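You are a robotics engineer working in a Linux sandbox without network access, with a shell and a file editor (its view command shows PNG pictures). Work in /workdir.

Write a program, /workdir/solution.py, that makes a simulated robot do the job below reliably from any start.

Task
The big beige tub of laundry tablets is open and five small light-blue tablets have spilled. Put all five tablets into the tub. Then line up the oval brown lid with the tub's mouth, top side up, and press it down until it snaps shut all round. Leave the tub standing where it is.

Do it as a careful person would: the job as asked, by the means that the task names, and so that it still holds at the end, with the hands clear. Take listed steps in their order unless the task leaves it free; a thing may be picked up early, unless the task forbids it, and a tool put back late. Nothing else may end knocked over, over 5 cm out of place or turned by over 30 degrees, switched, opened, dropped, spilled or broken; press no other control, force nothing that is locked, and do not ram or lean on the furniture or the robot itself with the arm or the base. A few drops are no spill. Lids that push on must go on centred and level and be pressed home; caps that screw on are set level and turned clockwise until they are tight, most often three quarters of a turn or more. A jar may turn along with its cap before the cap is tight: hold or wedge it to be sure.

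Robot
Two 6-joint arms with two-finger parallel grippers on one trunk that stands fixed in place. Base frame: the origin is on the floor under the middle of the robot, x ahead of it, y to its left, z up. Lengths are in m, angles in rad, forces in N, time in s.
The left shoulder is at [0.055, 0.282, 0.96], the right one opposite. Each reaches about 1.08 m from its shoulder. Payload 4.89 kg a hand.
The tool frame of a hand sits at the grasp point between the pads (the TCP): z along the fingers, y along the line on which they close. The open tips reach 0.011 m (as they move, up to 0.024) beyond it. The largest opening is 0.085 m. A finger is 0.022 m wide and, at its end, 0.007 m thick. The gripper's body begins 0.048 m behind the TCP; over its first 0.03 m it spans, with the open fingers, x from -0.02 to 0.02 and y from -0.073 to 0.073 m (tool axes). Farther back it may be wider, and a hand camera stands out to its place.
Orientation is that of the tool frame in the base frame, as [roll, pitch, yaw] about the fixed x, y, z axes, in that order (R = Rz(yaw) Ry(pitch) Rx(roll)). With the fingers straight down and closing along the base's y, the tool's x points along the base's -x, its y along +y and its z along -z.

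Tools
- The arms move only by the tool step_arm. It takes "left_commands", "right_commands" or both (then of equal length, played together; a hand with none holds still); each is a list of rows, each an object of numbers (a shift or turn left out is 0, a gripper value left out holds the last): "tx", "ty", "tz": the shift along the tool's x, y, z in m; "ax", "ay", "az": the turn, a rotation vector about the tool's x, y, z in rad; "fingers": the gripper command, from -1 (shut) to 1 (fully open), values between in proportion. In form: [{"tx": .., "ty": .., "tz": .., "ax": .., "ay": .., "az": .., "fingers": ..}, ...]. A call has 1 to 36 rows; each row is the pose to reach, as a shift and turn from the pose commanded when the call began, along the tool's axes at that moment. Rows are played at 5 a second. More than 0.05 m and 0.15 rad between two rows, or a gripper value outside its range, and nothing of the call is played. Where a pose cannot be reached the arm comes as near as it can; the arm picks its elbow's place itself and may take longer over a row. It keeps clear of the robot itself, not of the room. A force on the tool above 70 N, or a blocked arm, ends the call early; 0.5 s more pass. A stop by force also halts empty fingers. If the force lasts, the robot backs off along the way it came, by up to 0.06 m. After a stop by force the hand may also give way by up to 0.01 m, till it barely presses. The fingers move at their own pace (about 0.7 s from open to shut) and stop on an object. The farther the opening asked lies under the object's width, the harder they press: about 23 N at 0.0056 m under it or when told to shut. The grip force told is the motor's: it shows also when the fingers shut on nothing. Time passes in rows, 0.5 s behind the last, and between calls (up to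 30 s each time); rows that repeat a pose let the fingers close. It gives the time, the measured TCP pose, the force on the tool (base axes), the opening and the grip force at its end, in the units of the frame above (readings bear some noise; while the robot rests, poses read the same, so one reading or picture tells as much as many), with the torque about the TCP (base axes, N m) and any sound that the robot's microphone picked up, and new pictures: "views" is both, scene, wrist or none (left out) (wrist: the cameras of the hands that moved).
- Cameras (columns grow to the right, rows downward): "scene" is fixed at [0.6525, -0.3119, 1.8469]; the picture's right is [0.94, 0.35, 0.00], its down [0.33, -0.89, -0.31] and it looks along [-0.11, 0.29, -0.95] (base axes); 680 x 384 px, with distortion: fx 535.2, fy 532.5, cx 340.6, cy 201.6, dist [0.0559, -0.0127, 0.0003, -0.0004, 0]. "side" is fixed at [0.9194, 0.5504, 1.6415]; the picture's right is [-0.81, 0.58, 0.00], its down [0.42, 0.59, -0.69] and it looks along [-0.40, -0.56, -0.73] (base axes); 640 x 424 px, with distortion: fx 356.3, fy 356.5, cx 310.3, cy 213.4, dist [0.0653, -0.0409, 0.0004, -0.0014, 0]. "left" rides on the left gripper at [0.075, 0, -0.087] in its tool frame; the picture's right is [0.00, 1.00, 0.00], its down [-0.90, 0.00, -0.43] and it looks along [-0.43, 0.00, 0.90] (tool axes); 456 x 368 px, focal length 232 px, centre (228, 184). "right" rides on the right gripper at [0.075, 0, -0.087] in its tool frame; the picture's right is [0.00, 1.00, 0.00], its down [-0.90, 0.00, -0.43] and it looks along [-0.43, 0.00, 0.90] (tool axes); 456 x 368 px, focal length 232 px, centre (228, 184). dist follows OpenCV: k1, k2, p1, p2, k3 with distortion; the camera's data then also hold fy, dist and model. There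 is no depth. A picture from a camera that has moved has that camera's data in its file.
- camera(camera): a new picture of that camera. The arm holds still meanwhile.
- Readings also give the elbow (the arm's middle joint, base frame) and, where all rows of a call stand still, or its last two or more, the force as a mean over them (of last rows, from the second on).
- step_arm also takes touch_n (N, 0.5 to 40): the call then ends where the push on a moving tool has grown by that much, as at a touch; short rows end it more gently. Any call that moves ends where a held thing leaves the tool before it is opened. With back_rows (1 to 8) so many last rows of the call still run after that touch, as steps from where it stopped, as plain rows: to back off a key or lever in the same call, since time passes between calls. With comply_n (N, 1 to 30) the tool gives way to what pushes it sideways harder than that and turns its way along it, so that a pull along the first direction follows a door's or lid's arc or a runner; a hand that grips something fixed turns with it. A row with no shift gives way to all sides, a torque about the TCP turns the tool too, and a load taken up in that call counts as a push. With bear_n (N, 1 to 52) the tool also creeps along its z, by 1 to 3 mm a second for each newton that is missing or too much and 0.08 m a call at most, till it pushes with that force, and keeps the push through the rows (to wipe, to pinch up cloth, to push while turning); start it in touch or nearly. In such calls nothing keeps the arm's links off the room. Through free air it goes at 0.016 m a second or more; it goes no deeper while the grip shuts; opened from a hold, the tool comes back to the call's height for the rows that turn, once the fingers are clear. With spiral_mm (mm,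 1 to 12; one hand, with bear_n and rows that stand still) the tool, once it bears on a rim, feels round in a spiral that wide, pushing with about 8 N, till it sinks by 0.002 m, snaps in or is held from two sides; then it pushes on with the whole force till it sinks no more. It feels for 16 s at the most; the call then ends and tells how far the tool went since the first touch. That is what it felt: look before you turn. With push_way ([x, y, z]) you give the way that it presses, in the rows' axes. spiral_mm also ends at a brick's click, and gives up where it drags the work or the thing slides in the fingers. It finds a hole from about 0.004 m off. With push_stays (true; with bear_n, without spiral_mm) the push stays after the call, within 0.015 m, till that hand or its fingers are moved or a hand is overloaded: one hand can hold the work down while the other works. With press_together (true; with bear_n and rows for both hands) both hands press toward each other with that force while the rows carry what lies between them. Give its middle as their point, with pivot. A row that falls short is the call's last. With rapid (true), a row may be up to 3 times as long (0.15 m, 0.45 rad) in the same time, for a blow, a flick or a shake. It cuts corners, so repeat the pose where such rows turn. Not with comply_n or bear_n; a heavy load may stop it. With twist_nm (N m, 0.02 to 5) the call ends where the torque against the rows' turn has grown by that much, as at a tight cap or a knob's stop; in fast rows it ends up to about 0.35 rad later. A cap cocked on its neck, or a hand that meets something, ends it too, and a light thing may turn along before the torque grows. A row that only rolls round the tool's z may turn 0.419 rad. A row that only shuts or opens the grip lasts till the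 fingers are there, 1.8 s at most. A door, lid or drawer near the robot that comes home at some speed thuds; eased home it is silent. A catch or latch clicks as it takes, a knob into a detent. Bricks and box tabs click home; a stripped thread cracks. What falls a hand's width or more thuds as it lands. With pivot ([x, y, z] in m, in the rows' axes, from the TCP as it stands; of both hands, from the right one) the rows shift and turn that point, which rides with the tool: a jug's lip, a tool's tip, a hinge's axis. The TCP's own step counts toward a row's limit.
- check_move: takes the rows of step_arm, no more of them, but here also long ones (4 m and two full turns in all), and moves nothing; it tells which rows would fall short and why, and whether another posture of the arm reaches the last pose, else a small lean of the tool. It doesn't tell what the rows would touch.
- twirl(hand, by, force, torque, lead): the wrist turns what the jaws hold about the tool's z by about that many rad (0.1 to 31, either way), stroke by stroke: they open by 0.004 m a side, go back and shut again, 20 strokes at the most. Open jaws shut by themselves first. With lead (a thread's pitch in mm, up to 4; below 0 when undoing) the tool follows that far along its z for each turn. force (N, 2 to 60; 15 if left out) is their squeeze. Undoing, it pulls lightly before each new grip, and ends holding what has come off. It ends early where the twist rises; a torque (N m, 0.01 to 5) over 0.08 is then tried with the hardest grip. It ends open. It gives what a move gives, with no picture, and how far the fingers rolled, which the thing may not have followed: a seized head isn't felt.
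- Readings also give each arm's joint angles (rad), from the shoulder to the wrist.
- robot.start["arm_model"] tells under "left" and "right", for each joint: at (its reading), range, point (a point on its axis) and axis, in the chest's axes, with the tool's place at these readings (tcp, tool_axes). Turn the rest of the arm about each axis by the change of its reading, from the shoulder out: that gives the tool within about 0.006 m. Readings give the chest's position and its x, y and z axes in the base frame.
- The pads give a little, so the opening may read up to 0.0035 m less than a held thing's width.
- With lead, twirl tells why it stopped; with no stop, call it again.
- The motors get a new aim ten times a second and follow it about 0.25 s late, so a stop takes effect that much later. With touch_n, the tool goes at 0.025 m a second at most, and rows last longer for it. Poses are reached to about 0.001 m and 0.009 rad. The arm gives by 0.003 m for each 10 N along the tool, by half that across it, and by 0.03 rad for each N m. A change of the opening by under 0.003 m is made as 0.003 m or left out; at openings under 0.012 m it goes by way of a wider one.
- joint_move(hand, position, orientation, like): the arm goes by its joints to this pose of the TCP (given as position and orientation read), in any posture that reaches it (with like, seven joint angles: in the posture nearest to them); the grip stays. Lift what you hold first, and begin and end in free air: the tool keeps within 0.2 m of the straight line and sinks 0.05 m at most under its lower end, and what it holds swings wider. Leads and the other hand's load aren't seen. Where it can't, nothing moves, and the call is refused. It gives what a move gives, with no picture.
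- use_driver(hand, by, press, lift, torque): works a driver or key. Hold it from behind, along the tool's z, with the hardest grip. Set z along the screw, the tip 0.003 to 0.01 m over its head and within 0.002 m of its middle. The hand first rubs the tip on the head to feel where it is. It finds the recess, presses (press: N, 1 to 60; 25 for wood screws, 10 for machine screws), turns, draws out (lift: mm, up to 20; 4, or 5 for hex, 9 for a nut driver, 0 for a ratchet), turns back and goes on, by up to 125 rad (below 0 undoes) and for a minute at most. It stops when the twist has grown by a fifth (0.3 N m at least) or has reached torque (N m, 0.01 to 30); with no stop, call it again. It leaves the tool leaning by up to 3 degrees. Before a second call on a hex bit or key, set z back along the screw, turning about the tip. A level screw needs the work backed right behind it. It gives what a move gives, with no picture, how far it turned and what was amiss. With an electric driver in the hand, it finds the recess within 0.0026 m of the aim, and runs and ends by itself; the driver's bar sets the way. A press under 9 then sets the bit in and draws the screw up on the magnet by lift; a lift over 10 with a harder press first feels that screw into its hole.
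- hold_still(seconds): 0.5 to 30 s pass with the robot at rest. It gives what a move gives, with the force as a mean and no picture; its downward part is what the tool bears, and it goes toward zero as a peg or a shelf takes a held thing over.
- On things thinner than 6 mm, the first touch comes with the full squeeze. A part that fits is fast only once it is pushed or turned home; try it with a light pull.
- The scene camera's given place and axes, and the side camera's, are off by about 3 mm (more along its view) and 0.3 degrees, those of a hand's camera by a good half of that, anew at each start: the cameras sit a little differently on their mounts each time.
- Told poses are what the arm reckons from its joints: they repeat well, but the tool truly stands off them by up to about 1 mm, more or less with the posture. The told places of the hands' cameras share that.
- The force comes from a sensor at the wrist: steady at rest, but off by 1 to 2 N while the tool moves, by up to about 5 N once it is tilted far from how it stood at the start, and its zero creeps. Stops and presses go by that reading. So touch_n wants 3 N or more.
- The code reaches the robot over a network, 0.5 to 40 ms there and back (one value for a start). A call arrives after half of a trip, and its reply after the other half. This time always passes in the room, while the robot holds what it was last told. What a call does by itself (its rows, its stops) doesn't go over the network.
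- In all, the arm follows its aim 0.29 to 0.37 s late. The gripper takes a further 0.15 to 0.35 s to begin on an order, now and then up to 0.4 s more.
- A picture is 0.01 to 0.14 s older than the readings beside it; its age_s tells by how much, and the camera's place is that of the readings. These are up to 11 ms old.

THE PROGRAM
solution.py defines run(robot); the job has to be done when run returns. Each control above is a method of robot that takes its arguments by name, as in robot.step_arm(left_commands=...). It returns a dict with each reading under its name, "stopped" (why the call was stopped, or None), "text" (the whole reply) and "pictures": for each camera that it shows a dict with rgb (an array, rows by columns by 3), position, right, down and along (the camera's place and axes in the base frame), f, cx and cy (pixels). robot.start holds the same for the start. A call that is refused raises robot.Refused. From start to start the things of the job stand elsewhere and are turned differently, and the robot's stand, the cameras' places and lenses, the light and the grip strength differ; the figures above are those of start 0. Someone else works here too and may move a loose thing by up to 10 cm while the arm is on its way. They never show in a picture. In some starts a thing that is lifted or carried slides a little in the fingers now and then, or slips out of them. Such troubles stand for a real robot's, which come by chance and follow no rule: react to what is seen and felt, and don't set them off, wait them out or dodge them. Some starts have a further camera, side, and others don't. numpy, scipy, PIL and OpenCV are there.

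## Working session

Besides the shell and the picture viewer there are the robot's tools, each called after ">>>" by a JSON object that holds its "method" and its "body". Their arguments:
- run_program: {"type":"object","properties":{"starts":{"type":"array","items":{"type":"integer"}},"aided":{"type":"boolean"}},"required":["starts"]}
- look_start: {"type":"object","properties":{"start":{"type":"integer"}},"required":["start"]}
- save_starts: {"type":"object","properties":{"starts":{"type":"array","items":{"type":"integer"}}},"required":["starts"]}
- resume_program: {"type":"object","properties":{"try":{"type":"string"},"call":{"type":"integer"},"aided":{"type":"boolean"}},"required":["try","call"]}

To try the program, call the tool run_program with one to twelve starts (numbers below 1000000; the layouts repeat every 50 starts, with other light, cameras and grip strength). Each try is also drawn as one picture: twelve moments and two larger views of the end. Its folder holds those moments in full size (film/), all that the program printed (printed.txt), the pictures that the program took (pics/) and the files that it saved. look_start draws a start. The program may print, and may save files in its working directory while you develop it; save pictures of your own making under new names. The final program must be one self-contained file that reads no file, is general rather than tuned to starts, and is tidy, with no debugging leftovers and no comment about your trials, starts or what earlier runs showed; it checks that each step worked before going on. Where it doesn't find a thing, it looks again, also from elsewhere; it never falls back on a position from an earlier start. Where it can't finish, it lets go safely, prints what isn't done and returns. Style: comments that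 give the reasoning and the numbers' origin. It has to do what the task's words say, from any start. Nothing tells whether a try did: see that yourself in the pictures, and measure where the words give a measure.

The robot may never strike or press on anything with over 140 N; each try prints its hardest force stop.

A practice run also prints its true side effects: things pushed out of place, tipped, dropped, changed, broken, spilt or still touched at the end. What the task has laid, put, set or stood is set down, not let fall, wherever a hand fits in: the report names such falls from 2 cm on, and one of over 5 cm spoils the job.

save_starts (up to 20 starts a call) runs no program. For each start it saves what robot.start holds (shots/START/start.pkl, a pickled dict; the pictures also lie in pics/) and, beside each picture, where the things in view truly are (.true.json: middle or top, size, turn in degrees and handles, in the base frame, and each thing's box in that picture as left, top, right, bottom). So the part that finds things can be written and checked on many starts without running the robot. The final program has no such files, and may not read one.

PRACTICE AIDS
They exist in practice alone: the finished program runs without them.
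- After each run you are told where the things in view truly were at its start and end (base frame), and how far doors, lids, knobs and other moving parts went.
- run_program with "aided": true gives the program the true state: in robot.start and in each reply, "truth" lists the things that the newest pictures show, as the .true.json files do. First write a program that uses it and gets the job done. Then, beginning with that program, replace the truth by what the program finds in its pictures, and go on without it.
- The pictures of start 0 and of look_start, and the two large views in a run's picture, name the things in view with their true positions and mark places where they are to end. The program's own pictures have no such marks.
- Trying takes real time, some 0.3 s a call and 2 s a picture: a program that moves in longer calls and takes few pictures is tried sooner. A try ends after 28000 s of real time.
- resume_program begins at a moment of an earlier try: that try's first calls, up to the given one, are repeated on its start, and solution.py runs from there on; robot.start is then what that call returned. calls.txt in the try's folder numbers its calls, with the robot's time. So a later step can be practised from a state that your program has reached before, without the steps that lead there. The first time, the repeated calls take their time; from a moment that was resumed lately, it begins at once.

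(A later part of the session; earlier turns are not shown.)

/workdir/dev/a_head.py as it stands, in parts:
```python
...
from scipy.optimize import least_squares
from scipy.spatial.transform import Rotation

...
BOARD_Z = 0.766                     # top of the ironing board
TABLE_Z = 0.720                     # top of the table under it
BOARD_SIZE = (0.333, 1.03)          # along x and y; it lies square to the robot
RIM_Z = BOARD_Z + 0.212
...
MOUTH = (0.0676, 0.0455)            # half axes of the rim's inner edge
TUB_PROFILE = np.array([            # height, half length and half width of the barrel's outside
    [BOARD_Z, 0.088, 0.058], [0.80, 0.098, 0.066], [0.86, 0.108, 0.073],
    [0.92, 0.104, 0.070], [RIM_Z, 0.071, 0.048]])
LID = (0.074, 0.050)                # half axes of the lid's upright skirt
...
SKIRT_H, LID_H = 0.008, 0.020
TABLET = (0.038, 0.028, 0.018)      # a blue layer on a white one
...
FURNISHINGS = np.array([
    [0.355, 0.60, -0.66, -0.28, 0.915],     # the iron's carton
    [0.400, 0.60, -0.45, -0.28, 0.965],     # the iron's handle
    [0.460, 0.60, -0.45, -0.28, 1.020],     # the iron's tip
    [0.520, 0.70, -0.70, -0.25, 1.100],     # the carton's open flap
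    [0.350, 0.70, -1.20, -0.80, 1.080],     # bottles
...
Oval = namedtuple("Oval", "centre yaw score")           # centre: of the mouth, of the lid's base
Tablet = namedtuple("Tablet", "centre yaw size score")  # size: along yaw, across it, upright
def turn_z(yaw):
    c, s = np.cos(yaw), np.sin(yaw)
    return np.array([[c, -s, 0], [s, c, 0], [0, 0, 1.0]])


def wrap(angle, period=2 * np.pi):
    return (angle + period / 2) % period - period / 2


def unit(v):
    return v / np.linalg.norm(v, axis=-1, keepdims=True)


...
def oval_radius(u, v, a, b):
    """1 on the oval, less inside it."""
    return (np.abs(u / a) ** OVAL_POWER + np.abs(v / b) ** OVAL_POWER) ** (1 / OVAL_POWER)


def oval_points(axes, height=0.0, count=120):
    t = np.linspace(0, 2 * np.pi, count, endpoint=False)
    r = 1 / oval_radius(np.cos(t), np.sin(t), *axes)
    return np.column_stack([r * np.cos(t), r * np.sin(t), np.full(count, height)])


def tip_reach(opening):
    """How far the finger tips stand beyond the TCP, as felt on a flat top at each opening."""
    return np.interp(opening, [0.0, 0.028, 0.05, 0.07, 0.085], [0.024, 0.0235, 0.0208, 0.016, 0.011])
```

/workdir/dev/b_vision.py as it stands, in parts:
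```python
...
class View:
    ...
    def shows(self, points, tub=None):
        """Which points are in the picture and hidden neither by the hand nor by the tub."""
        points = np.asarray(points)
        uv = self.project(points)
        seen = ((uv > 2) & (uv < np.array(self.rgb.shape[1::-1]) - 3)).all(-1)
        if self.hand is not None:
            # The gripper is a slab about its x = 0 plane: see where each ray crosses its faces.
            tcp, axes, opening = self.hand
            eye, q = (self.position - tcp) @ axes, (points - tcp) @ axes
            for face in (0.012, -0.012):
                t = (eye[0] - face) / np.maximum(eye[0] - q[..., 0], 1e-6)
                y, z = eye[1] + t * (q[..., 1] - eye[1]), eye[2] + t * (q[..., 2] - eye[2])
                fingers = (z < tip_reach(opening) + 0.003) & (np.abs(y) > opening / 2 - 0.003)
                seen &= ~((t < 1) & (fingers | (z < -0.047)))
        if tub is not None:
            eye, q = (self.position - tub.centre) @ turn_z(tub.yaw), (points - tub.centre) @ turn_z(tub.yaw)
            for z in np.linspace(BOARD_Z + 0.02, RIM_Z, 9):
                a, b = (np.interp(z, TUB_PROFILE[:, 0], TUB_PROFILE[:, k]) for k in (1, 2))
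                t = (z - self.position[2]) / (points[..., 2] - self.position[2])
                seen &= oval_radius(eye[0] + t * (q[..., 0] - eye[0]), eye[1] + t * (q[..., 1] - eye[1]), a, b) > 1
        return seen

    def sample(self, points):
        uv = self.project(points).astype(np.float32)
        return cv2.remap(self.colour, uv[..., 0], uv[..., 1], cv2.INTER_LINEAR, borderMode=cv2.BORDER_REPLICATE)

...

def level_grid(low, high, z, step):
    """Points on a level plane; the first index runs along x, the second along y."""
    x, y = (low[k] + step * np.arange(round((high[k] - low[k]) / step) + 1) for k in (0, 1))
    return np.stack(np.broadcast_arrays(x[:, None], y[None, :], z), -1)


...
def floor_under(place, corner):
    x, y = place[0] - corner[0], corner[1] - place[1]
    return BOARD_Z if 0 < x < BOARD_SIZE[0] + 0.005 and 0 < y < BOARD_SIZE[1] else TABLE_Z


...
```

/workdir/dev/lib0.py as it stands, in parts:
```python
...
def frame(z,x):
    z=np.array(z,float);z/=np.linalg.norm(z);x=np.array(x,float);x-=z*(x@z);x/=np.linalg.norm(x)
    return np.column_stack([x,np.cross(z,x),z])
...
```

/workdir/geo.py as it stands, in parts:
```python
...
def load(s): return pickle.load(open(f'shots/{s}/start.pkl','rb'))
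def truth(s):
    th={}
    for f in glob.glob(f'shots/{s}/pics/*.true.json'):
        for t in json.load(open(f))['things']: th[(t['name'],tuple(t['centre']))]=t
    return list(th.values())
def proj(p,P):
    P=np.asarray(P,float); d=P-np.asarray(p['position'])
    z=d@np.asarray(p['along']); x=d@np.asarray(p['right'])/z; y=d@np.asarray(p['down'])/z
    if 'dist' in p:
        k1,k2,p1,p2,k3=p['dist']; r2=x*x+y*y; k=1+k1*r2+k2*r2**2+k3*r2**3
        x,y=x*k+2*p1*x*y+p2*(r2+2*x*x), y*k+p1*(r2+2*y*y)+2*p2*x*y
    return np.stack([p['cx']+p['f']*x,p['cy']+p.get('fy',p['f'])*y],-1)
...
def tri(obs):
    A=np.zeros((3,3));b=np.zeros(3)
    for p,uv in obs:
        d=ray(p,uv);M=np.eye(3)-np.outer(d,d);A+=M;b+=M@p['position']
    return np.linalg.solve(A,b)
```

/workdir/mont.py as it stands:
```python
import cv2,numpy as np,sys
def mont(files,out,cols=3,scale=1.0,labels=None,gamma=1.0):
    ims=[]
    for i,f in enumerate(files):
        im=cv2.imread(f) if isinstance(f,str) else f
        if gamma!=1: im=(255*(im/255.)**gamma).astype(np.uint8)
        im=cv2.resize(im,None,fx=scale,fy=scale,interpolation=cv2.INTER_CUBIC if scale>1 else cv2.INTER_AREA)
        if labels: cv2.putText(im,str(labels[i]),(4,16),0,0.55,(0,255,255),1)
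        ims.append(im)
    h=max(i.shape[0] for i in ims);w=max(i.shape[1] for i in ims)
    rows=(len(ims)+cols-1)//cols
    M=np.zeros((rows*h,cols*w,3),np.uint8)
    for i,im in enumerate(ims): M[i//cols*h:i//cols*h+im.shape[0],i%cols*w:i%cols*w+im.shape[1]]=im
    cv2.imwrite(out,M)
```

```bash
cd /workdir && cat > dev/c_plan.py <<'EOF'


# ------------------------------------------------------------------------------------------------
# Planning. A pose is [x, y, z, yaw, lean x, lean y]: the TCP, the turn from "fingers down, camera
# toward the robot", and the angle by which the fingers point off the vertical, as a direction.
# ------------------------------------------------------------------------------------------------
BASES = {"left": np.array([0.06, 0.42, 0.96]), "right": np.array([0.06, -0.42, 0.96])}
UPPER_ARM, FOREARM, WRIST_OFFSET, WRIST_LINK, TOOL_LENGTH = 0.425, 0.392, 0.134, 0.100, 0.242  # arm_model
LONGEST_SPAN = 0.809                # shoulder to wrist with the elbow still bent by 0.28
ROLL_LIMIT = 2.95                   # the last joint ends at 3.05
CAMERA = np.array([0.075, 0, -0.087])
OPEN = 0.085
UP = np.array([0, 0, 1.0, 0, 0, 0])

# The lid is wider than the jaws open, so they pinch one end, where it narrows to 0.079.
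PINCH_FROM_MIDDLE, PINCH_HEIGHT = 0.0645, 0.014


def lean_turn(poses):
    return Rotation.from_rotvec(np.stack([poses[..., 5], -poses[..., 4], 0 * poses[..., 4]], -1))


def tool_axes(poses):
    spin = Rotation.from_rotvec(poses[..., 3:4] * [0, 0, 1.0])
    return (lean_turn(poses) * spin).as_matrix() * [-1, 1, -1]


def make_pose(side, position, yaw, lean=(0, 0)):
    """Of the equal yaws, take the one that the wrist reaches without passing its stop."""
    heading = np.arctan2(*(position[:2] - BASES[side][:2])[::-1]) + (0.2 if side == "left" else -0.2)
    return np.array([*position, heading + wrap(yaw - heading), *lean], float)


def pose_of(side, position, axes):
    lean = axes[:2, 2] / np.sinc(np.arccos(np.clip(-axes[2, 2], -1, 1)) / np.pi)
    upright = lean_turn(np.r_[0, 0, 0, 0, lean]).inv().as_matrix() @ axes
    return make_pose(side, position, np.arctan2(-upright[1, 0], -upright[0, 0]), lean)


def shifted(pose, along_tool):
    return pose + np.r_[tool_axes(pose) @ along_tool, 0, 0, 0]


def travel(change):
    """How far any part of the hand moves: its outermost parts lie 0.1 to 0.2 from the TCP."""
    return np.linalg.norm(change * [1, 1, 1, 0.1, 0.2, 0.2], axis=-1)


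def trace(corners, spacing=0.012):
    """Poses along the straight stretches between the given ones."""
    poses = [corners[0][None]]
    for a, b in zip(corners, corners[1:]):
        poses.append(np.linspace(a, b, 2 + int(travel(b - a) / spacing))[1:])
    return np.concatenate(poses)


def hand_balls(opening, load=None):
    """Rows of x, y, z, radius in the tool frame that cover the hand, its camera and its load."""
    tip, pad = tip_reach(opening), opening / 2
    quarter = [(0.0075, pad + 0.0035, tip - 0.0035, 0.004), (0.0075, pad + 0.004, tip - 0.013, 0.005),
               (0.005, pad + 0.007, tip - 0.026, 0.008), (0.006, pad + 0.014, tip - 0.046, 0.014),
               (0.005, 0.034 + pad / 2, -0.048, 0.015), (0.005, 0.047 + pad / 4, -0.072, 0.016)]
    balls = [(i * x, j * y, z, r) for x, y, z, r in quarter for i in (-1, 1) for j in (-1, 1)]
    balls += [(0, y, -0.068, 0.022) for y in (-0.02, 0.02)]
    balls += [(0, 0, z, 0.04) for z in (-0.11, -0.14, -0.17, -0.205)]
    balls += [(0.082, 0, -0.097, 0.026), (0.05, 0, -0.115, 0.02)]
    if load == "tablet":
        balls += [(x, 0, 0.018, 0.017) for x in (-0.01, 0.01)]
    if load == "lid":
        balls += [(PINCH_FROM_MIDDLE + x, y, PINCH_HEIGHT - 0.008, 0.009)
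                  for x, y, _ in oval_points(np.array(LID) - 0.008, count=20)]
    return np.array(balls)


def arm_balls(side, poses, opening, load=None):
    """Middles and radii of balls that cover arm and hand, and how far (m) each pose is in reach.

    The wrist lies a fixed way beside the plane of the upper arm and forearm, which gives the
    first joint; the rest is a triangle with the elbow up.
    """
    base, inward = BASES[side], -1 if side == "left" else 1
    axes = tool_axes(poses)
    wrist = poses[:, :3] - TOOL_LENGTH * axes[:, :, 2]
    flat = wrist[:, :2] - base[:2]
    heading = (np.arctan2(flat[:, 1], flat[:, 0])
               - inward * np.arcsin(np.minimum(WRIST_OFFSET / np.linalg.norm(flat, axis=1), 1)))
    ahead = np.column_stack([np.cos(heading), np.sin(heading), 0 * heading])
    beside = np.cross([0, 0, 1], ahead)
    link = unit(np.cross(axes[:, :, 2], beside))
    knuckle = wrist - WRIST_LINK * link
    out, high = ((knuckle - base) * ahead).sum(1), knuckle[:, 2] - base[2]
    span = np.hypot(out, high)
    rise = np.arctan2(high, out) + np.arccos(np.clip(
        (span ** 2 + UPPER_ARM ** 2 - FOREARM ** 2) / (2 * span * UPPER_ARM), -1, 1))
    elbow = base + UPPER_ARM * (np.cos(rise)[:, None] * ahead + np.sin(rise)[:, None] * [0, 0, 1])
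    forearm_end, aside = knuckle - inward * WRIST_OFFSET * beside, inward * WRIST_OFFSET * beside
    roll = np.arccos(np.clip(-(link * axes[:, :, 0]).sum(1), -1, 1))
    in_reach = np.minimum.reduce([LONGEST_SPAN - span, span - 0.25, 0.1 * (ROLL_LIMIT - roll)])

    limbs = [(base + aside, elbow + aside, 7, 0.06), (elbow, forearm_end, 8, 0.05),
             (forearm_end, knuckle, 3, 0.05), (knuckle - 0.02 * link, wrist, 3, 0.05),
             (wrist - 0.025 * axes[:, :, 2], wrist, 1, 0.05)]
    hand = hand_balls(opening, load)
    middles = [np.linspace(a, b, count, axis=1) for a, b, count, _ in limbs]
    middles.append(poses[:, None, :3] + hand[:, :3] @ axes.transpose(0, 2, 1))
    radii = np.concatenate([np.full(count, radius) for _, _, count, radius in limbs] + [hand[:, 3]])
    return np.concatenate(middles, 1), radii, in_reach


def tub_wall():
    """Points on one quarter of the tub's wall, in the tub's own frame."""
    rings = [oval_points([np.interp(z, TUB_PROFILE[:, 0], TUB_PROFILE[:, k]) for k in (1, 2)], z, 160)[:41]
             for z in np.linspace(BOARD_Z, RIM_Z, 60)]
    return cKDTree(np.concatenate(rings + [oval_points(MOUTH, RIM_Z, 160)[:41]]))


class Room:
    """What is known to stand where, and the ways round it."""
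    FAR = 0.06      # more room than this makes no difference to any choice

    def __init__(self, corner, tub):
        self.corner, self.tub, self.lid, self.tablets = corner, tub, None, []
        self.arms = {}      # the pose of each hand
        self.wall = tub_wall()
        self.random = np.random.default_rng(0)

    def boxes(self, reaching_for):
        """Rows of middle, half size and yaw. What the hand reaches for is left out, and the
        top that it lies on is lowered, since the finger tips are meant to come close to that."""
        tops = {BOARD_Z: [0, BOARD_SIZE[0], -BOARD_SIZE[1], 0], TABLE_Z: [0, 1.0, -1.5, 1.5]}
        floor = reaching_for and floor_under(reaching_for.centre, self.corner)
        upright = np.vstack([FURNISHINGS, [[*span, z - 0.03 * (z == floor)] for z, span in tops.items()]])
        boxes = [[self.corner[0] + (x0 + x1) / 2, self.corner[1] + (y0 + y1) / 2, top / 2,
                  (x1 - x0) / 2, (y1 - y0) / 2, top / 2, 0] for x0, x1, y0, y1, top in upright]
        boxes += [[*t.centre, *np.array(t.size) / 2, t.yaw] for t in self.tablets if t is not reaching_for]
        if self.lid is not None and self.lid is not reaching_for:
            boxes.append([*self.lid.centre + [0, 0, LID_H / 2], *LID, LID_H / 2, self.lid.yaw])
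        return np.array(boxes)

    def margins(self, side, poses, opening, load=None, reaching_for=None):
        """For each pose the least gap between the arm and anything else; below 0 if out of reach."""
        middles, radii, in_reach = arm_balls(side, poses, opening, load)
        points = middles.reshape(-1, 3)
        gaps = np.full(len(points), 1.0)
        for *box, yaw in self.boxes(reaching_for):
            near = np.flatnonzero(points[:, 2] < box[2] + box[5] + 2 * self.FAR)
            q = np.abs((points[near] - box[:3]) @ turn_z(yaw)) - box[3:]
            gaps[near] = np.minimum(gaps[near], np.linalg.norm(np.maximum(q, 0), axis=1) + np.minimum(q.max(1), 0))
        q = np.abs((points - [*self.tub.centre[:2], 0]) @ turn_z(self.tub.yaw))
        near = np.flatnonzero((q < np.r_[TUB_PROFILE[2, 1:], RIM_Z] + 2 * self.FAR).all(1))
        gaps[near] = np.minimum(gaps[near], self.wall.query(q[near], eps=0.02)[0])
        for other, pose in self.arms.items():
            if other != side:
                # Balls of 0.06 cover every part of the resting arm, whatever their own size.
                resting = cKDTree(arm_balls(other, pose[None], OPEN)[0][0])
                gaps = np.minimum(gaps, resting.query(points, distance_upper_bound=0.2)[0] - 0.06)
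        gaps = np.minimum((gaps.reshape(len(poses), -1) - radii).min(1), self.FAR)
        return np.where(in_reach < 0, np.minimum(gaps, 0) + in_reach, gaps)

    def route(self, side, goal, opening, load=None):
        """Corner poses of a clear way from where the hand is to the goal, or None.

        Two corners between the ends are varied at random, keeping the best. The way should keep
        0.03 clear, except near ends that are tighter themselves; a load stays over the board.
        """
        start = self.arms[side]
        ends = self.margins(side, np.array([start, goal]), opening, load)
        if ends[1] < 0:
            return None
        spread = np.array([0.06, 0.06, 0.05, 0.2, 0.12, 0.12]) * [1, 1, 1, 1, *[load != "lid"] * 2]

        def judge(corners):
            poses = trace([start, *corners, goal], 0.015)
            wanted = np.minimum.reduce([np.full(len(poses), 0.03), ends[0] + 0.15 * travel(poses - start) - 0.002,
                                        ends[1] + 0.15 * travel(poses - goal) - 0.002])
            margins = self.margins(side, poses, opening, load)
            cost = travel(np.diff(poses, axis=0)).sum() + 10 * np.maximum(wanted - margins, 0).sum()
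            if load:
                cost += 0.5 * np.maximum(np.abs(poses[:, 0] - self.corner[0] - 0.18) - 0.12, 0).sum()
            return cost, bool((margins >= np.minimum(wanted, 0.6 * wanted)).all()), corners

        best = judge(np.linspace(start, goal, 4)[1:3])
        if not best[1]:
            for height in (RIM_Z + 0.08, RIM_Z + 0.14):
                over = np.array([end + UP * max(height - end[2], 0) for end in (start, goal)])
                best = min(best, judge(over), key=lambda way: way[0])
            for trial in range(600):
                if best[1] and trial >= 40:
                    break
                change = self.random.normal(size=(2, 6)) * spread * self.random.choice([0.2, 0.5, 1.5])
                change *= self.random.random((2, 6)) < 0.5
                best = min(best, judge(best[2] + change), key=lambda way: way[0])
        return [start, *best[2], goal] if best[1] else None


Grasp = namedtuple("Grasp", "merit side pose opening width")
STAND_OFF = np.array([0, 0, -0.07])     # from here the camera looks straight at what is to be taken


def tablet_grasps(room, tablet):
    """Ways to take a tablet by two opposite sides, best first.

    Upright and across the narrow side is best; the hand leans, or takes the tablet a little
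    askew so that the pads turn it, where the tub's belly is in the way or the arm falls short.
    """
    floor = tablet.centre[2] - tablet.size[2] / 2
    grasps = []
    for side, quarter, gap in product(BASES, range(4), (0.022, 0.014)):
        width = tablet.size[1 - quarter % 2]
        tip = tip_reach(width)
        poses, faults = [], []
        for askew, pitch, roll in product((0, -0.2, 0.2), np.radians(np.arange(-45, 31, 7.5)), (0, -0.14, 0.14)):
            yaw = tablet.yaw + quarter * np.pi / 2 + askew
            pose = make_pose(side, tablet.centre, yaw, turn_z(yaw)[:2, :2] @ [pitch, roll])
            axes = tool_axes(pose)
            # The pads' ends are centred on the tablet; their lowest corner stays 0.003 off the top.
            pose[:2] -= axes[:2, 2] * (tip - 0.006)
            pose[2] = floor + 0.003 + np.abs(axes[2]) @ [0.011, (width + gap) / 2 + 0.004, tip]
            poses.append(pose)
            faults.append(0.012 * abs(pitch) + 0.04 * abs(askew) + 0.08 * abs(roll) + 0.3 * width - 0.6 * gap)
        poses = np.array(poses)
        back = np.pad(tool_axes(poses) @ STAND_OFF, ((0, 0), (0, 3)))
        margins = np.min([room.margins(side, poses + part * back, width + gap, reaching_for=tablet)
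                          for part in (0, 0.3, 0.65, 1)], axis=0)
        eyes = (poses + back)[:, :3] + tool_axes(poses) @ CAMERA
        for pose, fault, margin, eye in zip(poses, faults, margins, eyes):
            if margin > 0.004 and not behind_tub(room.tub, eye, tablet.centre):
                merit = min(margin, 0.02) - fault - 0.008 * travel(pose - room.arms[side])
                grasps.append(Grasp(merit, side, pose, width + gap, width))
    return sorted(grasps, key=lambda grasp: -grasp.merit)


def release_poses(room, side, opening):
    """Pairs of poses (over the mouth, inside it), best first: the hand goes in as deep as it fits."""
    tub, outward = room.tub, unit(room.tub.centre[:2] - BASES[side][:2])
    depths = np.arange(-0.06, 0.0601, 0.01)
    pairs = []
    for half_turn, askew, lean in product((0, np.pi), (0, -0.25, 0.25), (0, 0.08, 0.16, 0.26, 0.38, 0.5)):
        middle = make_pose(side, tub.centre, tub.yaw + np.pi / 2 + half_turn + askew, lean * outward)
        poses = np.array([shifted(middle, [0, 0, depth]) for depth in depths])
        fitting = np.cumprod(room.margins(side, poses, opening, "tablet") > 0.006).sum()
        if fitting and depths[fitting - 1] > -0.001:
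            merit = depths[fitting - 1] - 0.03 * (lean + abs(askew)) - 0.03 * travel(middle - room.arms[side])
            pairs.append((merit, poses[0], poses[fitting - 1]))
    return [pair[1:] for pair in sorted(pairs, key=lambda pair: -pair[0])]


def pinch_pose(side, lid, end):
    """The hand upright at one end (0 or 1) of a level lid, with its camera over the lid."""
    yaw = lid.yaw + end * np.pi
    return make_pose(side, lid.centre + turn_z(yaw) @ [PINCH_FROM_MIDDLE, 0, PINCH_HEIGHT], yaw)
EOF
python - <<'EOF'
import re
s=open('/workdir/dev/a_head.py').read()
if 'cKDTree' not in s:
    s=s.replace("from scipy.spatial.transform","from scipy.spatial import cKDTree\nfrom scipy.spatial.transform")
open('/workdir/dev/a_head.py','w').write(s)
s=open('/workdir/dev/b_vision.py').read()
old=s[s.index("        if tub is not None:\n            eye, q = (self.position - tub.centre)"):s.index("    def sample(self")]
s=s.replace(old,"        return seen if tub is None else seen & ~behind_tub(tub, self.position, points)\n\n")
s=s.replace("def level_grid(",'''def behind_tub(tub, eye, points):
    """Whether the ray from the eye to each point passes through the tub."""
    e, q = ((p - tub.centre) @ turn_z(tub.yaw) for p in (eye, points))
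    hidden = False
    for z in np.linspace(BOARD_Z + 0.02, RIM_Z, 9):
        a, b = (np.interp(z, TUB_PROFILE[:, 0], TUB_PROFILE[:, k]) for k in (1, 2))
        t = (eye[2] - z) / (eye[2] - points[..., 2])
        inside = oval_radius(e[0] + t * (q[..., 0] - e[0]), e[1] + t * (q[..., 1] - e[1]), a, b) < 1
        hidden = hidden | (inside & (t > 0) & (t < 1))
    return hidden


def level_grid(''',1)
open('/workdir/dev/b_vision.py','w').write(s)
EOF
cat > t_plan.py <<'EOF'
import sys,time
from geo import load,truth,pickle
exec(''.join(open('dev/'+f).read() for f in('a_head.py','b_vision.py','c_plan.py')))
L=pickle.load(open('lids.pkl','rb'))
def room_of(s):
    T=truth(s); tt=[t for t in T if 'tub' in t['name'] and 'lid' not in t['name']][0]
    r=Room(np.array(L[s])+[-0.13,0.578],Oval(np.r_[tt['centre'][:2],RIM_Z],np.radians(tt['yaw']),1))
    r.tablets=[Tablet(np.array(t['centre']),np.radians(t['yaw']),TABLET,1) for t in T if t['name']=='laundry tablet']
    r.lid=Oval(np.r_[L[s],BOARD_Z],np.pi/2,1)
    r.arms={'left':np.array([0.33,0.42,1.2,0,0,0.]),'right':np.array([0.33,-0.35,1.25,0,0,0.])}
    return r
if __name__=='__main__':
  d=load(0)
  for h in BASES:
    p=pose_of(h,np.array(d[h+'_position']),Rotation.from_euler('xyz',d[h+'_orientation']).as_matrix())
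    m,r,ir=arm_balls(h,p[None],0.085); print(p.round(3),m[0,7].round(4),d[h+'_elbow'],ir)
  for s in range(50):
    r=room_of(s); out=[]; t0=time.time()
    for t in r.tablets:
        G=tablet_grasps(r,t)
        if not G: out.append('NONE %s'%t.centre[:2]); continue
        g=G[0]; m=r.margins(g.side,g.pose[None],g.opening,reaching_for=t)[0]
        l=np.degrees(turn_z(g.pose[3])[:2,:2].T@g.pose[4:])
        out.append('%s%d/%d,%d,%d m%d o%d'%(g.side[0],g.width*1000,round(l[0]),round(l[1]),round(np.degrees(wrap(g.pose[3]-t.yaw,np.pi/2))),m*1000,(g.opening-g.width)*1000+.5))
    t1=time.time()-t0
    rel=[]
    for h in BASES:
        R=release_poses(r,h,0.04); rel.append('%s d%d l%d'%(h[0],(RIM_Z-R[0][1][2])*1000,np.degrees(np.hypot(*R[0][1][4:]))) if R else h[0]+' none')
    print(s,' | '.join(out),rel,'%.1f'%t1)
EOF
python t_plan.py
```

```text
[ 4.900e-01  2.710e-01  1.204e+00 -2.000e-03 -2.000e-03  1.000e-03] [0.0091 0.4217 1.3819] [0.009, 0.4149, 1.382] [0.21798388]
[ 3.680e-01 -1.210e-01  1.298e+00 -1.000e-03 -1.000e-03 -2.000e-03] [ 0.0146 -0.4421  1.382 ] [0.011, -0.436, 1.3819] [0.15210834]
0 l28/0,0,0 m35 o22 | l28/0,0,0 m25 o22 | l28/0,0,0 m35 o22 | l38/15,0,0 m17 o22 | l28/0,0,0 m23 o22 ['l d50 l0', 'r d50 l0'] 5.1
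1 l28/0,0,0 m35 o22 | l28/0,0,0 m35 o22 | l28/0,0,0 m35 o22 | l28/0,0,0 m35 o22 | l28/0,0,0 m35 o22 ['l d49 l4', 'r d50 l0'] 5.1
2 l28/0,0,0 m35 o22 | l28/0,0,0 m19 o22 | l28/0,0,0 m35 o22 | l28/0,0,0 m35 o22 | l28/7,0,0 m22 o22 ['l d50 l0', 'r d50 l0'] 5.1
3 l28/0,0,0 m19 o22 | l28/0,0,0 m35 o22 | l28/15,0,0 m29 o22 | l28/0,0,0 m35 o22 | l28/0,0,0 m29 o22 ['l d50 l0', 'r d50 l0'] 5.1
4 l28/0,0,0 m35 o22 | l28/-7,0,0 m21 o22 | l28/0,0,0 m35 o22 | l28/0,0,0 m35 o22 | l28/0,0,0 m35 o22 ['l d50 l0', 'r d49 l4'] 4.3
5 l28/0,0,0 m23 o22 | l28/0,0,0 m35 o22 | l28/0,0,0 m35 o22 | l28/0,0,0 m24 o22 | l28/0,0,0 m35 o22 ['l d50 l0', 'r d50 l0'] 4.6
6 l28/0,0,0 m34 o22 | l28/0,0,0 m19 o22 | l38/0,0,0 m27 o22 | l28/0,0,0 m22 o22 | l38/0,0,0 m32 o22 ['l d50 l0', 'r d50 l0'] 4.0
7 l28/0,0,0 m35 o22 | l28/0,0,0 m32 o22 | l28/0,0,0 m35 o22 | l28/0,0,0 m35 o22 | r28/0,0,0 m35 o22 ['l d50 l0', 'r d50 l0'] 5.1
8 l38/0,0,0 m36 o22 | l28/0,0,0 m35 o22 | l38/7,0,0 m21 o22 | l38/0,0,0 m19 o22 | l28/8,0,0 m33 o22 ['l d50 l0', 'r d50 l0'] 5.2
9 NONE [ 0.806 -0.033] | l28/0,0,0 m35 o22 | l28/0,0,0 m35 o22 | l28/0,0,0 m35 o22 | l28/0,0,0 m20 o22 ['l d50 l0', 'r d50 l0'] 4.7
10 l28/0,0,0 m21 o22 | l28/0,0,0 m35 o22 | l28/22,0,0 m19 o22 | l28/0,0,0 m17 o22 | l28/0,0,0 m35 o22 ['l d50 l0', 'r d50 l0'] 4.8
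11 l28/0,0,0 m35 o22 | l28/0,0,0 m32 o22 | l28/0,0,0 m35 o22 | l28/0,0,0 m24 o22 | l28/0,0,0 m31 o22 ['l d50 l0', 'r d50 l0'] 4.8
12 l28/0,0,0 m25 o22 | l28/0,0,0 m28 o22 | l28/0,0,0 m35 o22 | l28/0,0,0 m35 o22 | l28/0,8,0 m21 o22 ['l d50 l0', 'r d50 l0'] 4.9
13 l28/0,0,0 m24 o22 | l28/0,0,0 m15 o22 | l28/0,0,0 m35 o22 | l28/0,0,0 m35 o22 | l28/0,0,0 m35 o22 ['l d49 l4', 'r d50 l0'] 4.5
14 l28/0,0,0 m35 o22 | l28/0,0,0 m35 o22 | l28/0,0,0 m35 o22 | l28/0,8,-11 m7 o22 | r28/15,0,0 m28 o22 ['l d50 l0', 'r d50 l0'] 4.7
15 l28/0,0,0 m16 o22 | l28/0,0,0 m35 o22 | l28/0,0,0 m35 o22 | l28/0,0,0 m32 o22 | l28/15,0,0 m20 o22 ['l d50 l0', 'r d50 l0'] 4.6
16 l38/8,0,0 m23 o22 | l28/0,0,0 m24 o22 | l28/0,0,0 m35 o22 | l28/0,0,0 m35 o22 | l28/0,0,0 m22 o22 ['l d50 l0', 'r d50 l0'] 4.5
17 l28/0,0,0 m22 o22 | l28/0,0,0 m35 o22 | l28/0,0,0 m35 o22 | l28/0,0,0 m25 o22 | l28/0,0,0 m21 o22 ['l d50 l0', 'r d50 l0'] 4.5
18 l28/0,0,0 m34 o22 | l28/0,0,0 m14 o22 | l28/0,0,0 m35 o22 | l28/0,0,0 m18 o22 | l38/0,0,0 m19 o22 ['l d50 l0', 'r d50 l0'] 4.7
19 l28/-7,0,0 m22 o22 | l28/0,0,0 m35 o22 | l28/0,0,0 m21 o22 | l28/0,0,0 m24 o22 | l38/0,0,0 m23 o22 ['l d50 l0', 'r d50 l0'] 4.7
20 l28/0,0,0 m19 o22 | l28/0,0,0 m35 o22 | l38/7,0,0 m19 o22 | l38/0,0,0 m35 o22 | l28/0,0,0 m34 o22 ['l d50 l0', 'r d50 l0'] 4.7
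21 l28/7,8,0 m12 o22 | l38/7,0,0 m23 o22 | l28/0,0,0 m35 o22 | l28/0,0,0 m35 o22 | l28/0,0,0 m20 o22 ['l d50 l0', 'r d50 l0'] 5.2
22 l28/0,0,0 m35 o22 | l28/0,0,0 m25 o22 | l28/0,0,0 m35 o22 | l28/0,0,0 m35 o22 | l28/0,0,0 m26 o22 ['l d50 l0', 'r d39 l9'] 4.9
23 l28/0,0,0 m35 o22 | l28/7,0,0 m28 o22 | l28/0,0,0 m35 o22 | l28/0,0,0 m19 o22 | l28/0,0,0 m35 o22 ['l d50 l0', 'r d49 l4'] 4.9
24 l28/15,0,0 m22 o22 | l28/0,0,0 m35 o22 | l28/0,0,0 m35 o22 | l28/0,0,0 m34 o22 | l38/0,0,0 m36 o22 ['l d50 l0', 'r d50 l0'] 5.3
25 l28/0,0,0 m27 o22 | l28/0,0,0 m31 o22 | l28/15,0,0 m21 o22 | l28/0,0,0 m35 o22 | r28/0,0,0 m35 o22 ['l d50 l0', 'r d50 l0'] 5.2
26 l28/0,0,0 m35 o22 | l28/0,0,0 m35 o22 | l28/0,0,0 m35 o22 | l28/0,0,0 m27 o22 | l28/0,0,0 m21 o22 ['l d50 l0', 'r d50 l0'] 4.2
27 l28/0,0,0 m35 o22 | l28/0,0,0 m35 o22 | l28/0,0,0 m35 o22 | l28/0,0,0 m35 o22 | l28/0,0,0 m35 o22 ['l d50 l0', 'r d50 l0'] 3.9
28 l28/0,0,0 m30 o22 | l28/0,0,0 m35 o22 | l28/0,0,0 m35 o22 | l28/0,0,0 m35 o22 | l28/0,0,0 m35 o22 ['l d50 l0', 'r d50 l0'] 3.8
29 l28/0,0,0 m25 o22 | l28/0,0,0 m35 o22 | l28/0,0,0 m35 o22 | l28/0,0,0 m35 o22 | l28/0,0,0 m33 o22 ['l d50 l0', 'r d50 l0'] 3.5
30 l38/0,0,0 m22 o22 | l38/0,0,0 m28 o22 | l38/0,0,0 m36 o22 | l38/0,0,0 m30 o22 | l28/0,0,0 m35 o22 ['l d50 l0', 'r d50 l0'] 3.3
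31 NONE [0.874 0.045] | l28/0,0,0 m23 o22 | l28/0,0,0 m31 o22 | l28/0,0,0 m35 o22 | l28/0,0,0 m30 o22 ['l d50 l0', 'r d50 l0'] 4.1
32 l28/15,0,0 m20 o22 | l28/0,0,0 m35 o22 | l38/0,0,0 m27 o22 | l28/0,0,0 m30 o22 | l28/0,0,0 m7 o22 ['l d49 l4', 'r d50 l0'] 4.3
33 l28/0,0,0 m35 o22 | l28/0,0,0 m35 o22 | l28/0,0,0 m35 o22 | l38/0,0,0 m36 o22 | l28/0,0,0 m30 o22 ['l d50 l0', 'r d50 l0'] 3.6
34 l28/0,0,0 m25 o22 | l28/0,0,0 m35 o22 | l38/0,0,0 m29 o22 | l28/-7,0,-11 m8 o22 | l28/0,0,0 m29 o22 ['l d50 l0', 'r d50 l0'] 3.6
35 l28/15,-8,0 m4 o22 | l38/0,0,0 m36 o22 | l28/0,0,0 m35 o22 | l28/0,0,0 m18 o22 | l28/0,0,0 m35 o22 ['l d50 l0', 'r d50 l0'] 4.3
36 l28/0,0,0 m35 o22 | l28/0,0,0 m22 o22 | l38/0,0,0 m36 o22 | l28/-15,0,0 m26 o22 | l38/0,0,0 m27 o22 ['l d50 l0', 'r d50 l0'] 3.7
37 NONE [ 0.882 -0.002] | l28/0,0,0 m22 o22 | l28/0,0,0 m29 o22 | l38/0,0,0 m23 o22 | l28/0,0,0 m32 o22 ['l d50 l0', 'r d50 l0'] 3.7
38 l38/0,0,0 m36 o22 | l28/0,0,0 m24 o22 | l28/0,0,0 m35 o22 | l28/0,0,0 m31 o22 | l28/0,0,0 m35 o22 ['l d38 l14', 'r d50 l0'] 3.0
39 l28/0,0,0 m35 o22 | l28/0,0,0 m35 o22 | l28/0,0,0 m35 o22 | l28/0,0,0 m35 o22 | l28/0,0,0 m35 o22 ['l d39 l9', 'r d39 l9'] 3.4
40 l28/0,0,0 m30 o22 | l28/0,0,0 m35 o22 | l28/0,0,0 m23 o22 | l28/0,0,0 m33 o22 | l28/0,0,0 m22 o22 ['l d50 l0', 'r d50 l0'] 3.5
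41 l28/0,0,0 m15 o22 | l28/0,0,0 m25 o22 | l28/0,0,0 m35 o22 | l28/0,0,0 m35 o22 | l28/0,0,0 m21 o22 ['l d50 l0', 'r d50 l0'] 3.6
42 l28/7,0,0 m22 o22 | l28/0,0,0 m35 o22 | l28/0,0,0 m35 o22 | l28/0,0,0 m34 o22 | l28/0,0,0 m35 o22 ['l d50 l0', 'r d50 l0'] 3.6
43 l38/0,0,0 m28 o22 | l28/0,0,0 m24 o22 | l38/0,0,0 m30 o22 | l28/0,0,0 m35 o22 | l28/0,0,0 m20 o22 ['l d50 l0', 'r d49 l9'] 3.8
44 l28/0,0,0 m35 o22 | l38/0,0,0 m21 o22 | l38/0,0,0 m23 o22 | l28/0,0,0 m35 o22 | l28/0,0,0 m35 o22 ['l d50 l0', 'r d50 l0'] 3.8
45 l28/0,0,0 m34 o22 | l28/0,0,0 m32 o22 | l28/0,0,0 m35 o22 | l28/0,0,0 m18 o22 | l28/0,0,0 m35 o22 ['l d50 l0', 'r d50 l0'] 3.8
46 l28/0,0,0 m35 o22 | l28/0,0,0 m35 o22 | l28/0,0,0 m35 o22 | l28/0,0,0 m35 o22 | l28/0,0,0 m35 o22 ['l d39 l9', 'r d50 l0'] 3.4
47 l28/0,0,0 m21 o22 | l28/0,0,0 m35 o22 | l28/0,0,0 m35 o22 | l28/0,0,0 m19 o22 | l28/0,0,0 m23 o22 ['l d50 l0', 'r d50 l0'] 3.6
48 r38/30,0,0 m9 o22 | l28/0,0,0 m19 o22 | l28/0,0,0 m35 o22 | l28/0,0,0 m24 o22 | l28/0,0,0 m26 o22 ['l d50 l0', 'r d50 l0'] 3.0
49 l28/0,0,0 m28 o22 | l28/0,0,0 m35 o22 | l28/0,0,0 m35 o22 | l28/0,0,0 m35 o22 | l28/0,0,0 m26 o22 ['l d50 l0', 'r d50 l0'] 3.4
```

```bash
cd /workdir && cat > t_draw.py <<'EOF'
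from t_plan import *
from mont import mont
from geo import ortho
ims=[];S=[9,31,37,14,32,34,35,48,21]
for s in S:
    r=room_of(s); im=np.full((420,420,3),255,np.uint8)
    px=lambda P:np.round(np.stack([(0.25-P[...,1])*800,(1.08-P[...,0])*800],-1)).astype(np.int32)
    for b in r.boxes(None):
        c=np.array([[-1,-1,0],[1,-1,0],[1,1,0],[-1,1,0]])*b[3:6]@turn_z(b[6]).T+b[:3]
        cv2.polylines(im,[px(c)],True,(200,100,0),1)
    for ax in (MOUTH,TUB_PROFILE[2,1:],TUB_PROFILE[0,1:]):
        cv2.polylines(im,[px(oval_points(ax)@turn_z(r.tub.yaw).T+r.tub.centre)],True,(0,0,0),1)
    ims.append(im)
mont(ims,'v/plan.png',3,1,S)
EOF
python t_draw.py
```

```text
(no output)
```

View /workdir/v/plan.png

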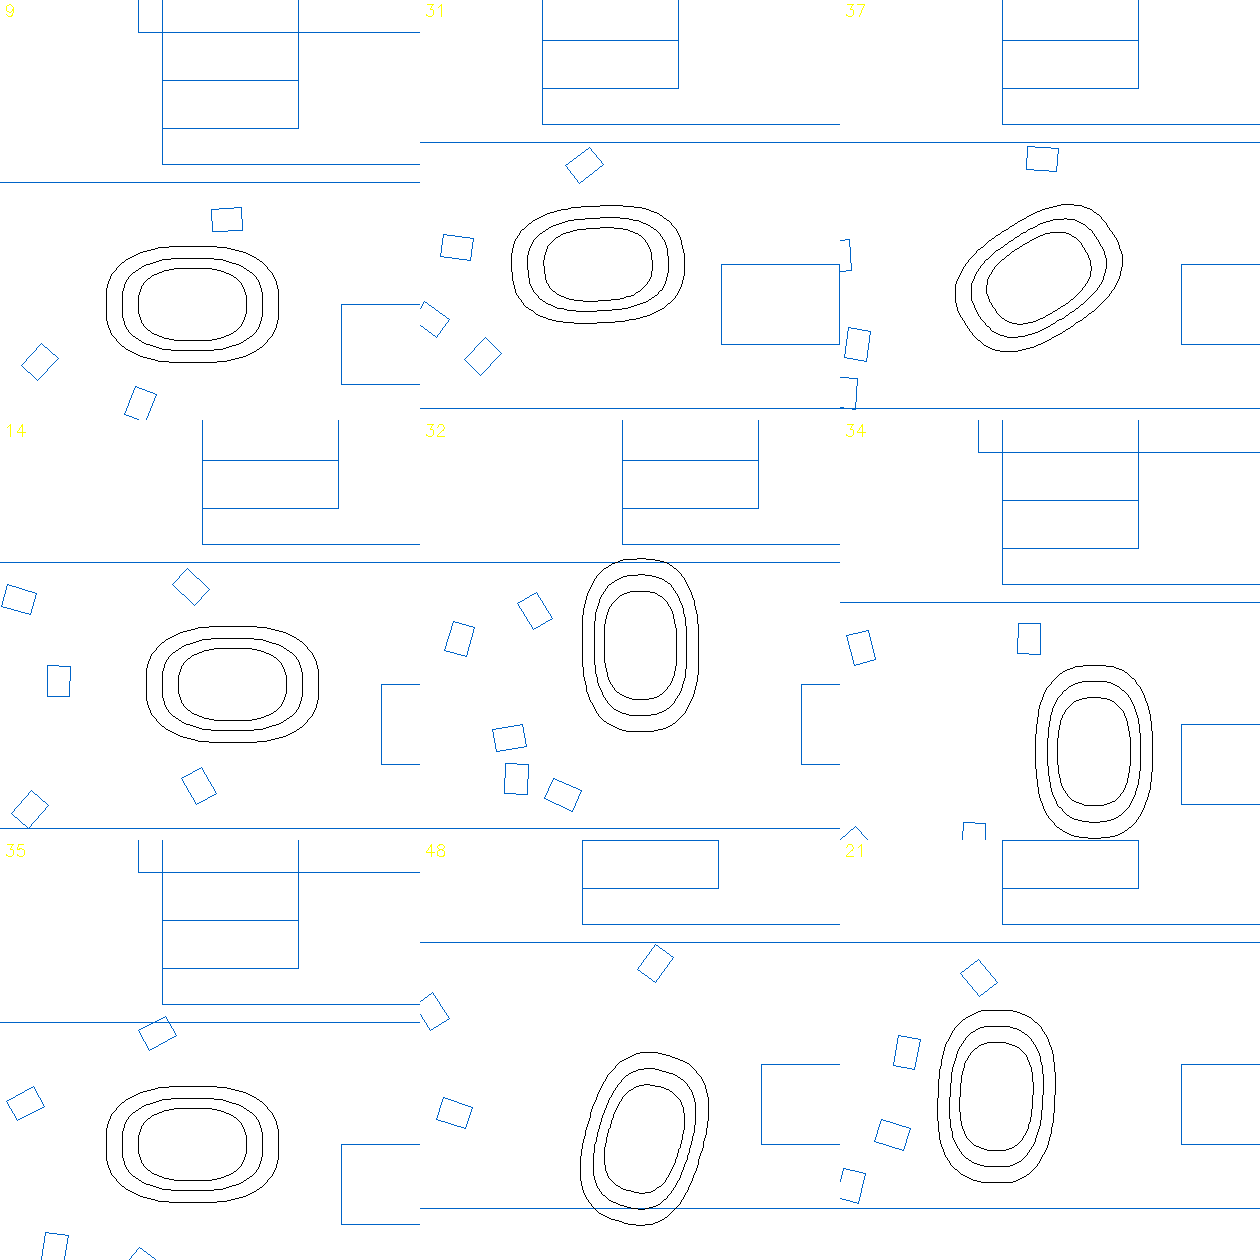

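```bash
cd /workdir && python - <<'EOF'
from geo import *
from mont import mont
L=pickle.load(open('lids.pkl','rb'))
ims=[];lab=[]
for s in (9,31,37):
    d=load(s); c=np.array(L[s])+[-0.13,0.578]
    for cam in ('scene','side'):
        p=d['pictures'][cam]; u=proj(p,np.r_[c+[0.38,-0.42],0.85]).astype(int)
        R=130 if cam=='scene' else 100
        im=cv2.copyMakeBorder(p['rgb'][...,::-1],300,300,300,300,0)[u[1]+300-R:u[1]+300+R,u[0]+300-R:u[0]+300+R]
        ims.append(cv2.resize(im,(560,560),interpolation=cv2.INTER_CUBIC)); lab.append(f'{s} {cam}')
mont(ims[::2]+ims[1::2],'v/carton.png',3,1,lab[::2]+lab[1::2],gamma=0.6)
EOF
```

```text
(no output)
```

View /workdir/v/carton.png

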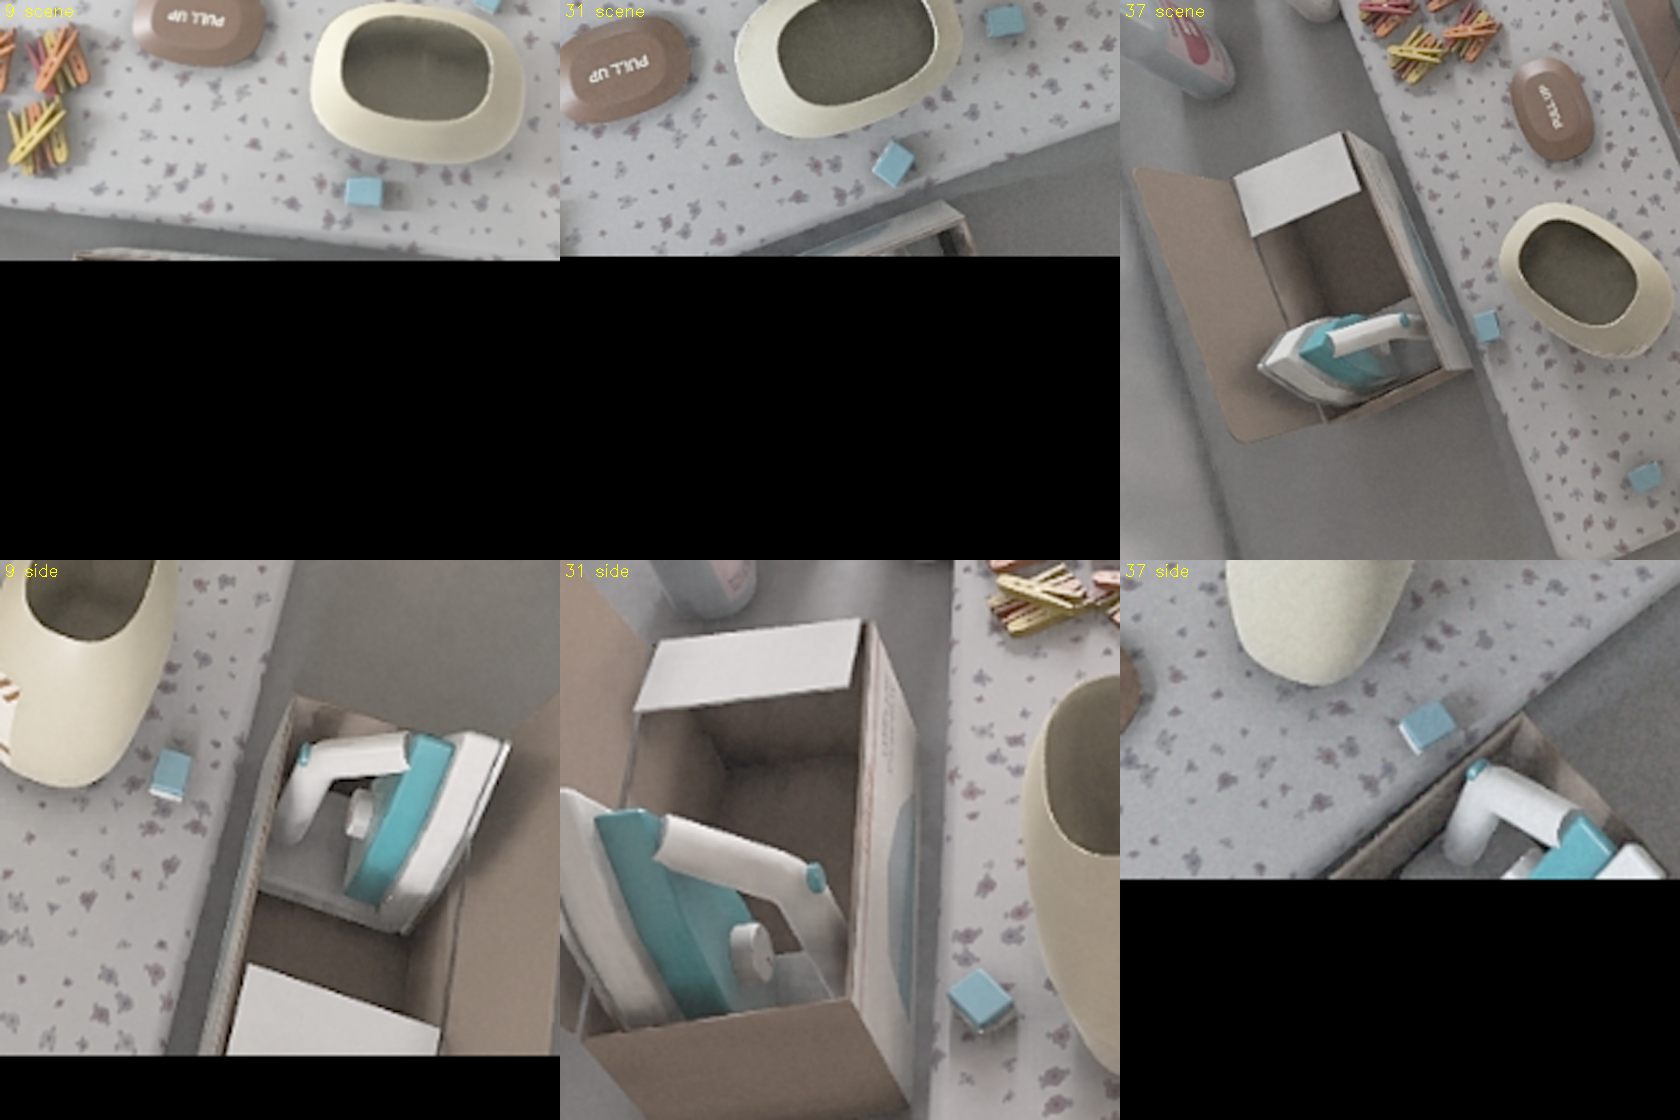

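```bash
cd /workdir && python - <<'EOF'
from geo import *
L=pickle.load(open('lids.pkl','rb'))
def obs(s,cam,x,y):
    d=load(s); c=np.array(L[s])+[-0.13,0.578]; p=dict(d['pictures'][cam]); u=proj(p,np.r_[c+[0.38,-0.42],0.85]).astype(int)
    R=130 if cam=='scene' else 100
    uv=np.array([x%560,y%560])*2*R/560+u-R
    p['position']=np.array(p['position'])-np.r_[c,0]
    for k in('right','down','along'):p[k]=np.array(p[k])
    return p,uv
F={'FRtop':[(37,'scene',1345,131),(31,'side',866,620)],'BRtop':[(37,'scene',1235,176),(31,'side',660,641)],
'FLtop':[(37,'scene',1440,372),(31,'side',850,999),(9,'side',294,696),(37,'side',1522,713),(31,'scene',963,217)],
'BLtop':[(37,'scene',1325,421),(31,'side',583,1038)],'FLbot':[(31,'side',910,1110),(31,'scene',940,202),(37,'scene',1470,368)],
'knob':[(37,'scene',1405,320),(31,'side',815,877),(9,'side',304,754),(37,'side',1476,770)],
'junction':[(37,'scene',1330,340),(31,'side',665,820),(9,'side',410,735),(37,'side',1590,820)],'tip':[(37,'scene',1258,368),(9,'side',510,742)]}
for k,v in F.items():
    O=[obs(*o) for o in v]; P=tri(O); print(k,P.round(3),[np.round(np.linalg.norm(proj(p,P)-uv),1) for p,uv in O])
EOF
```

```text
FRtop [ 0.381 -0.623  0.856] [np.float64(0.1), np.float64(0.1)]
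BRtop [ 0.521 -0.616  0.858] [np.float64(0.1), np.float64(0.0)]
FLtop [ 0.362 -0.294  0.859] [np.float64(3.0), np.float64(1.1), np.float64(1.8), np.float64(2.0), np.float64(2.3)]
BLtop [ 0.515 -0.295  0.845] [np.float64(0.3), np.float64(0.4)]
FLbot [ 0.363 -0.295  0.72 ] [np.float64(1.1), np.float64(1.6), np.float64(1.9)]
knob [ 0.378 -0.362  0.891] [np.float64(1.3), np.float64(0.7), np.float64(1.1), np.float64(2.0)]
junction [ 0.441 -0.357  0.962] [np.float64(3.4), np.float64(3.6), np.float64(1.5), np.float64(8.4)]
tip [ 0.499 -0.358  1.   ] [np.float64(0.3), np.float64(0.3)]
```

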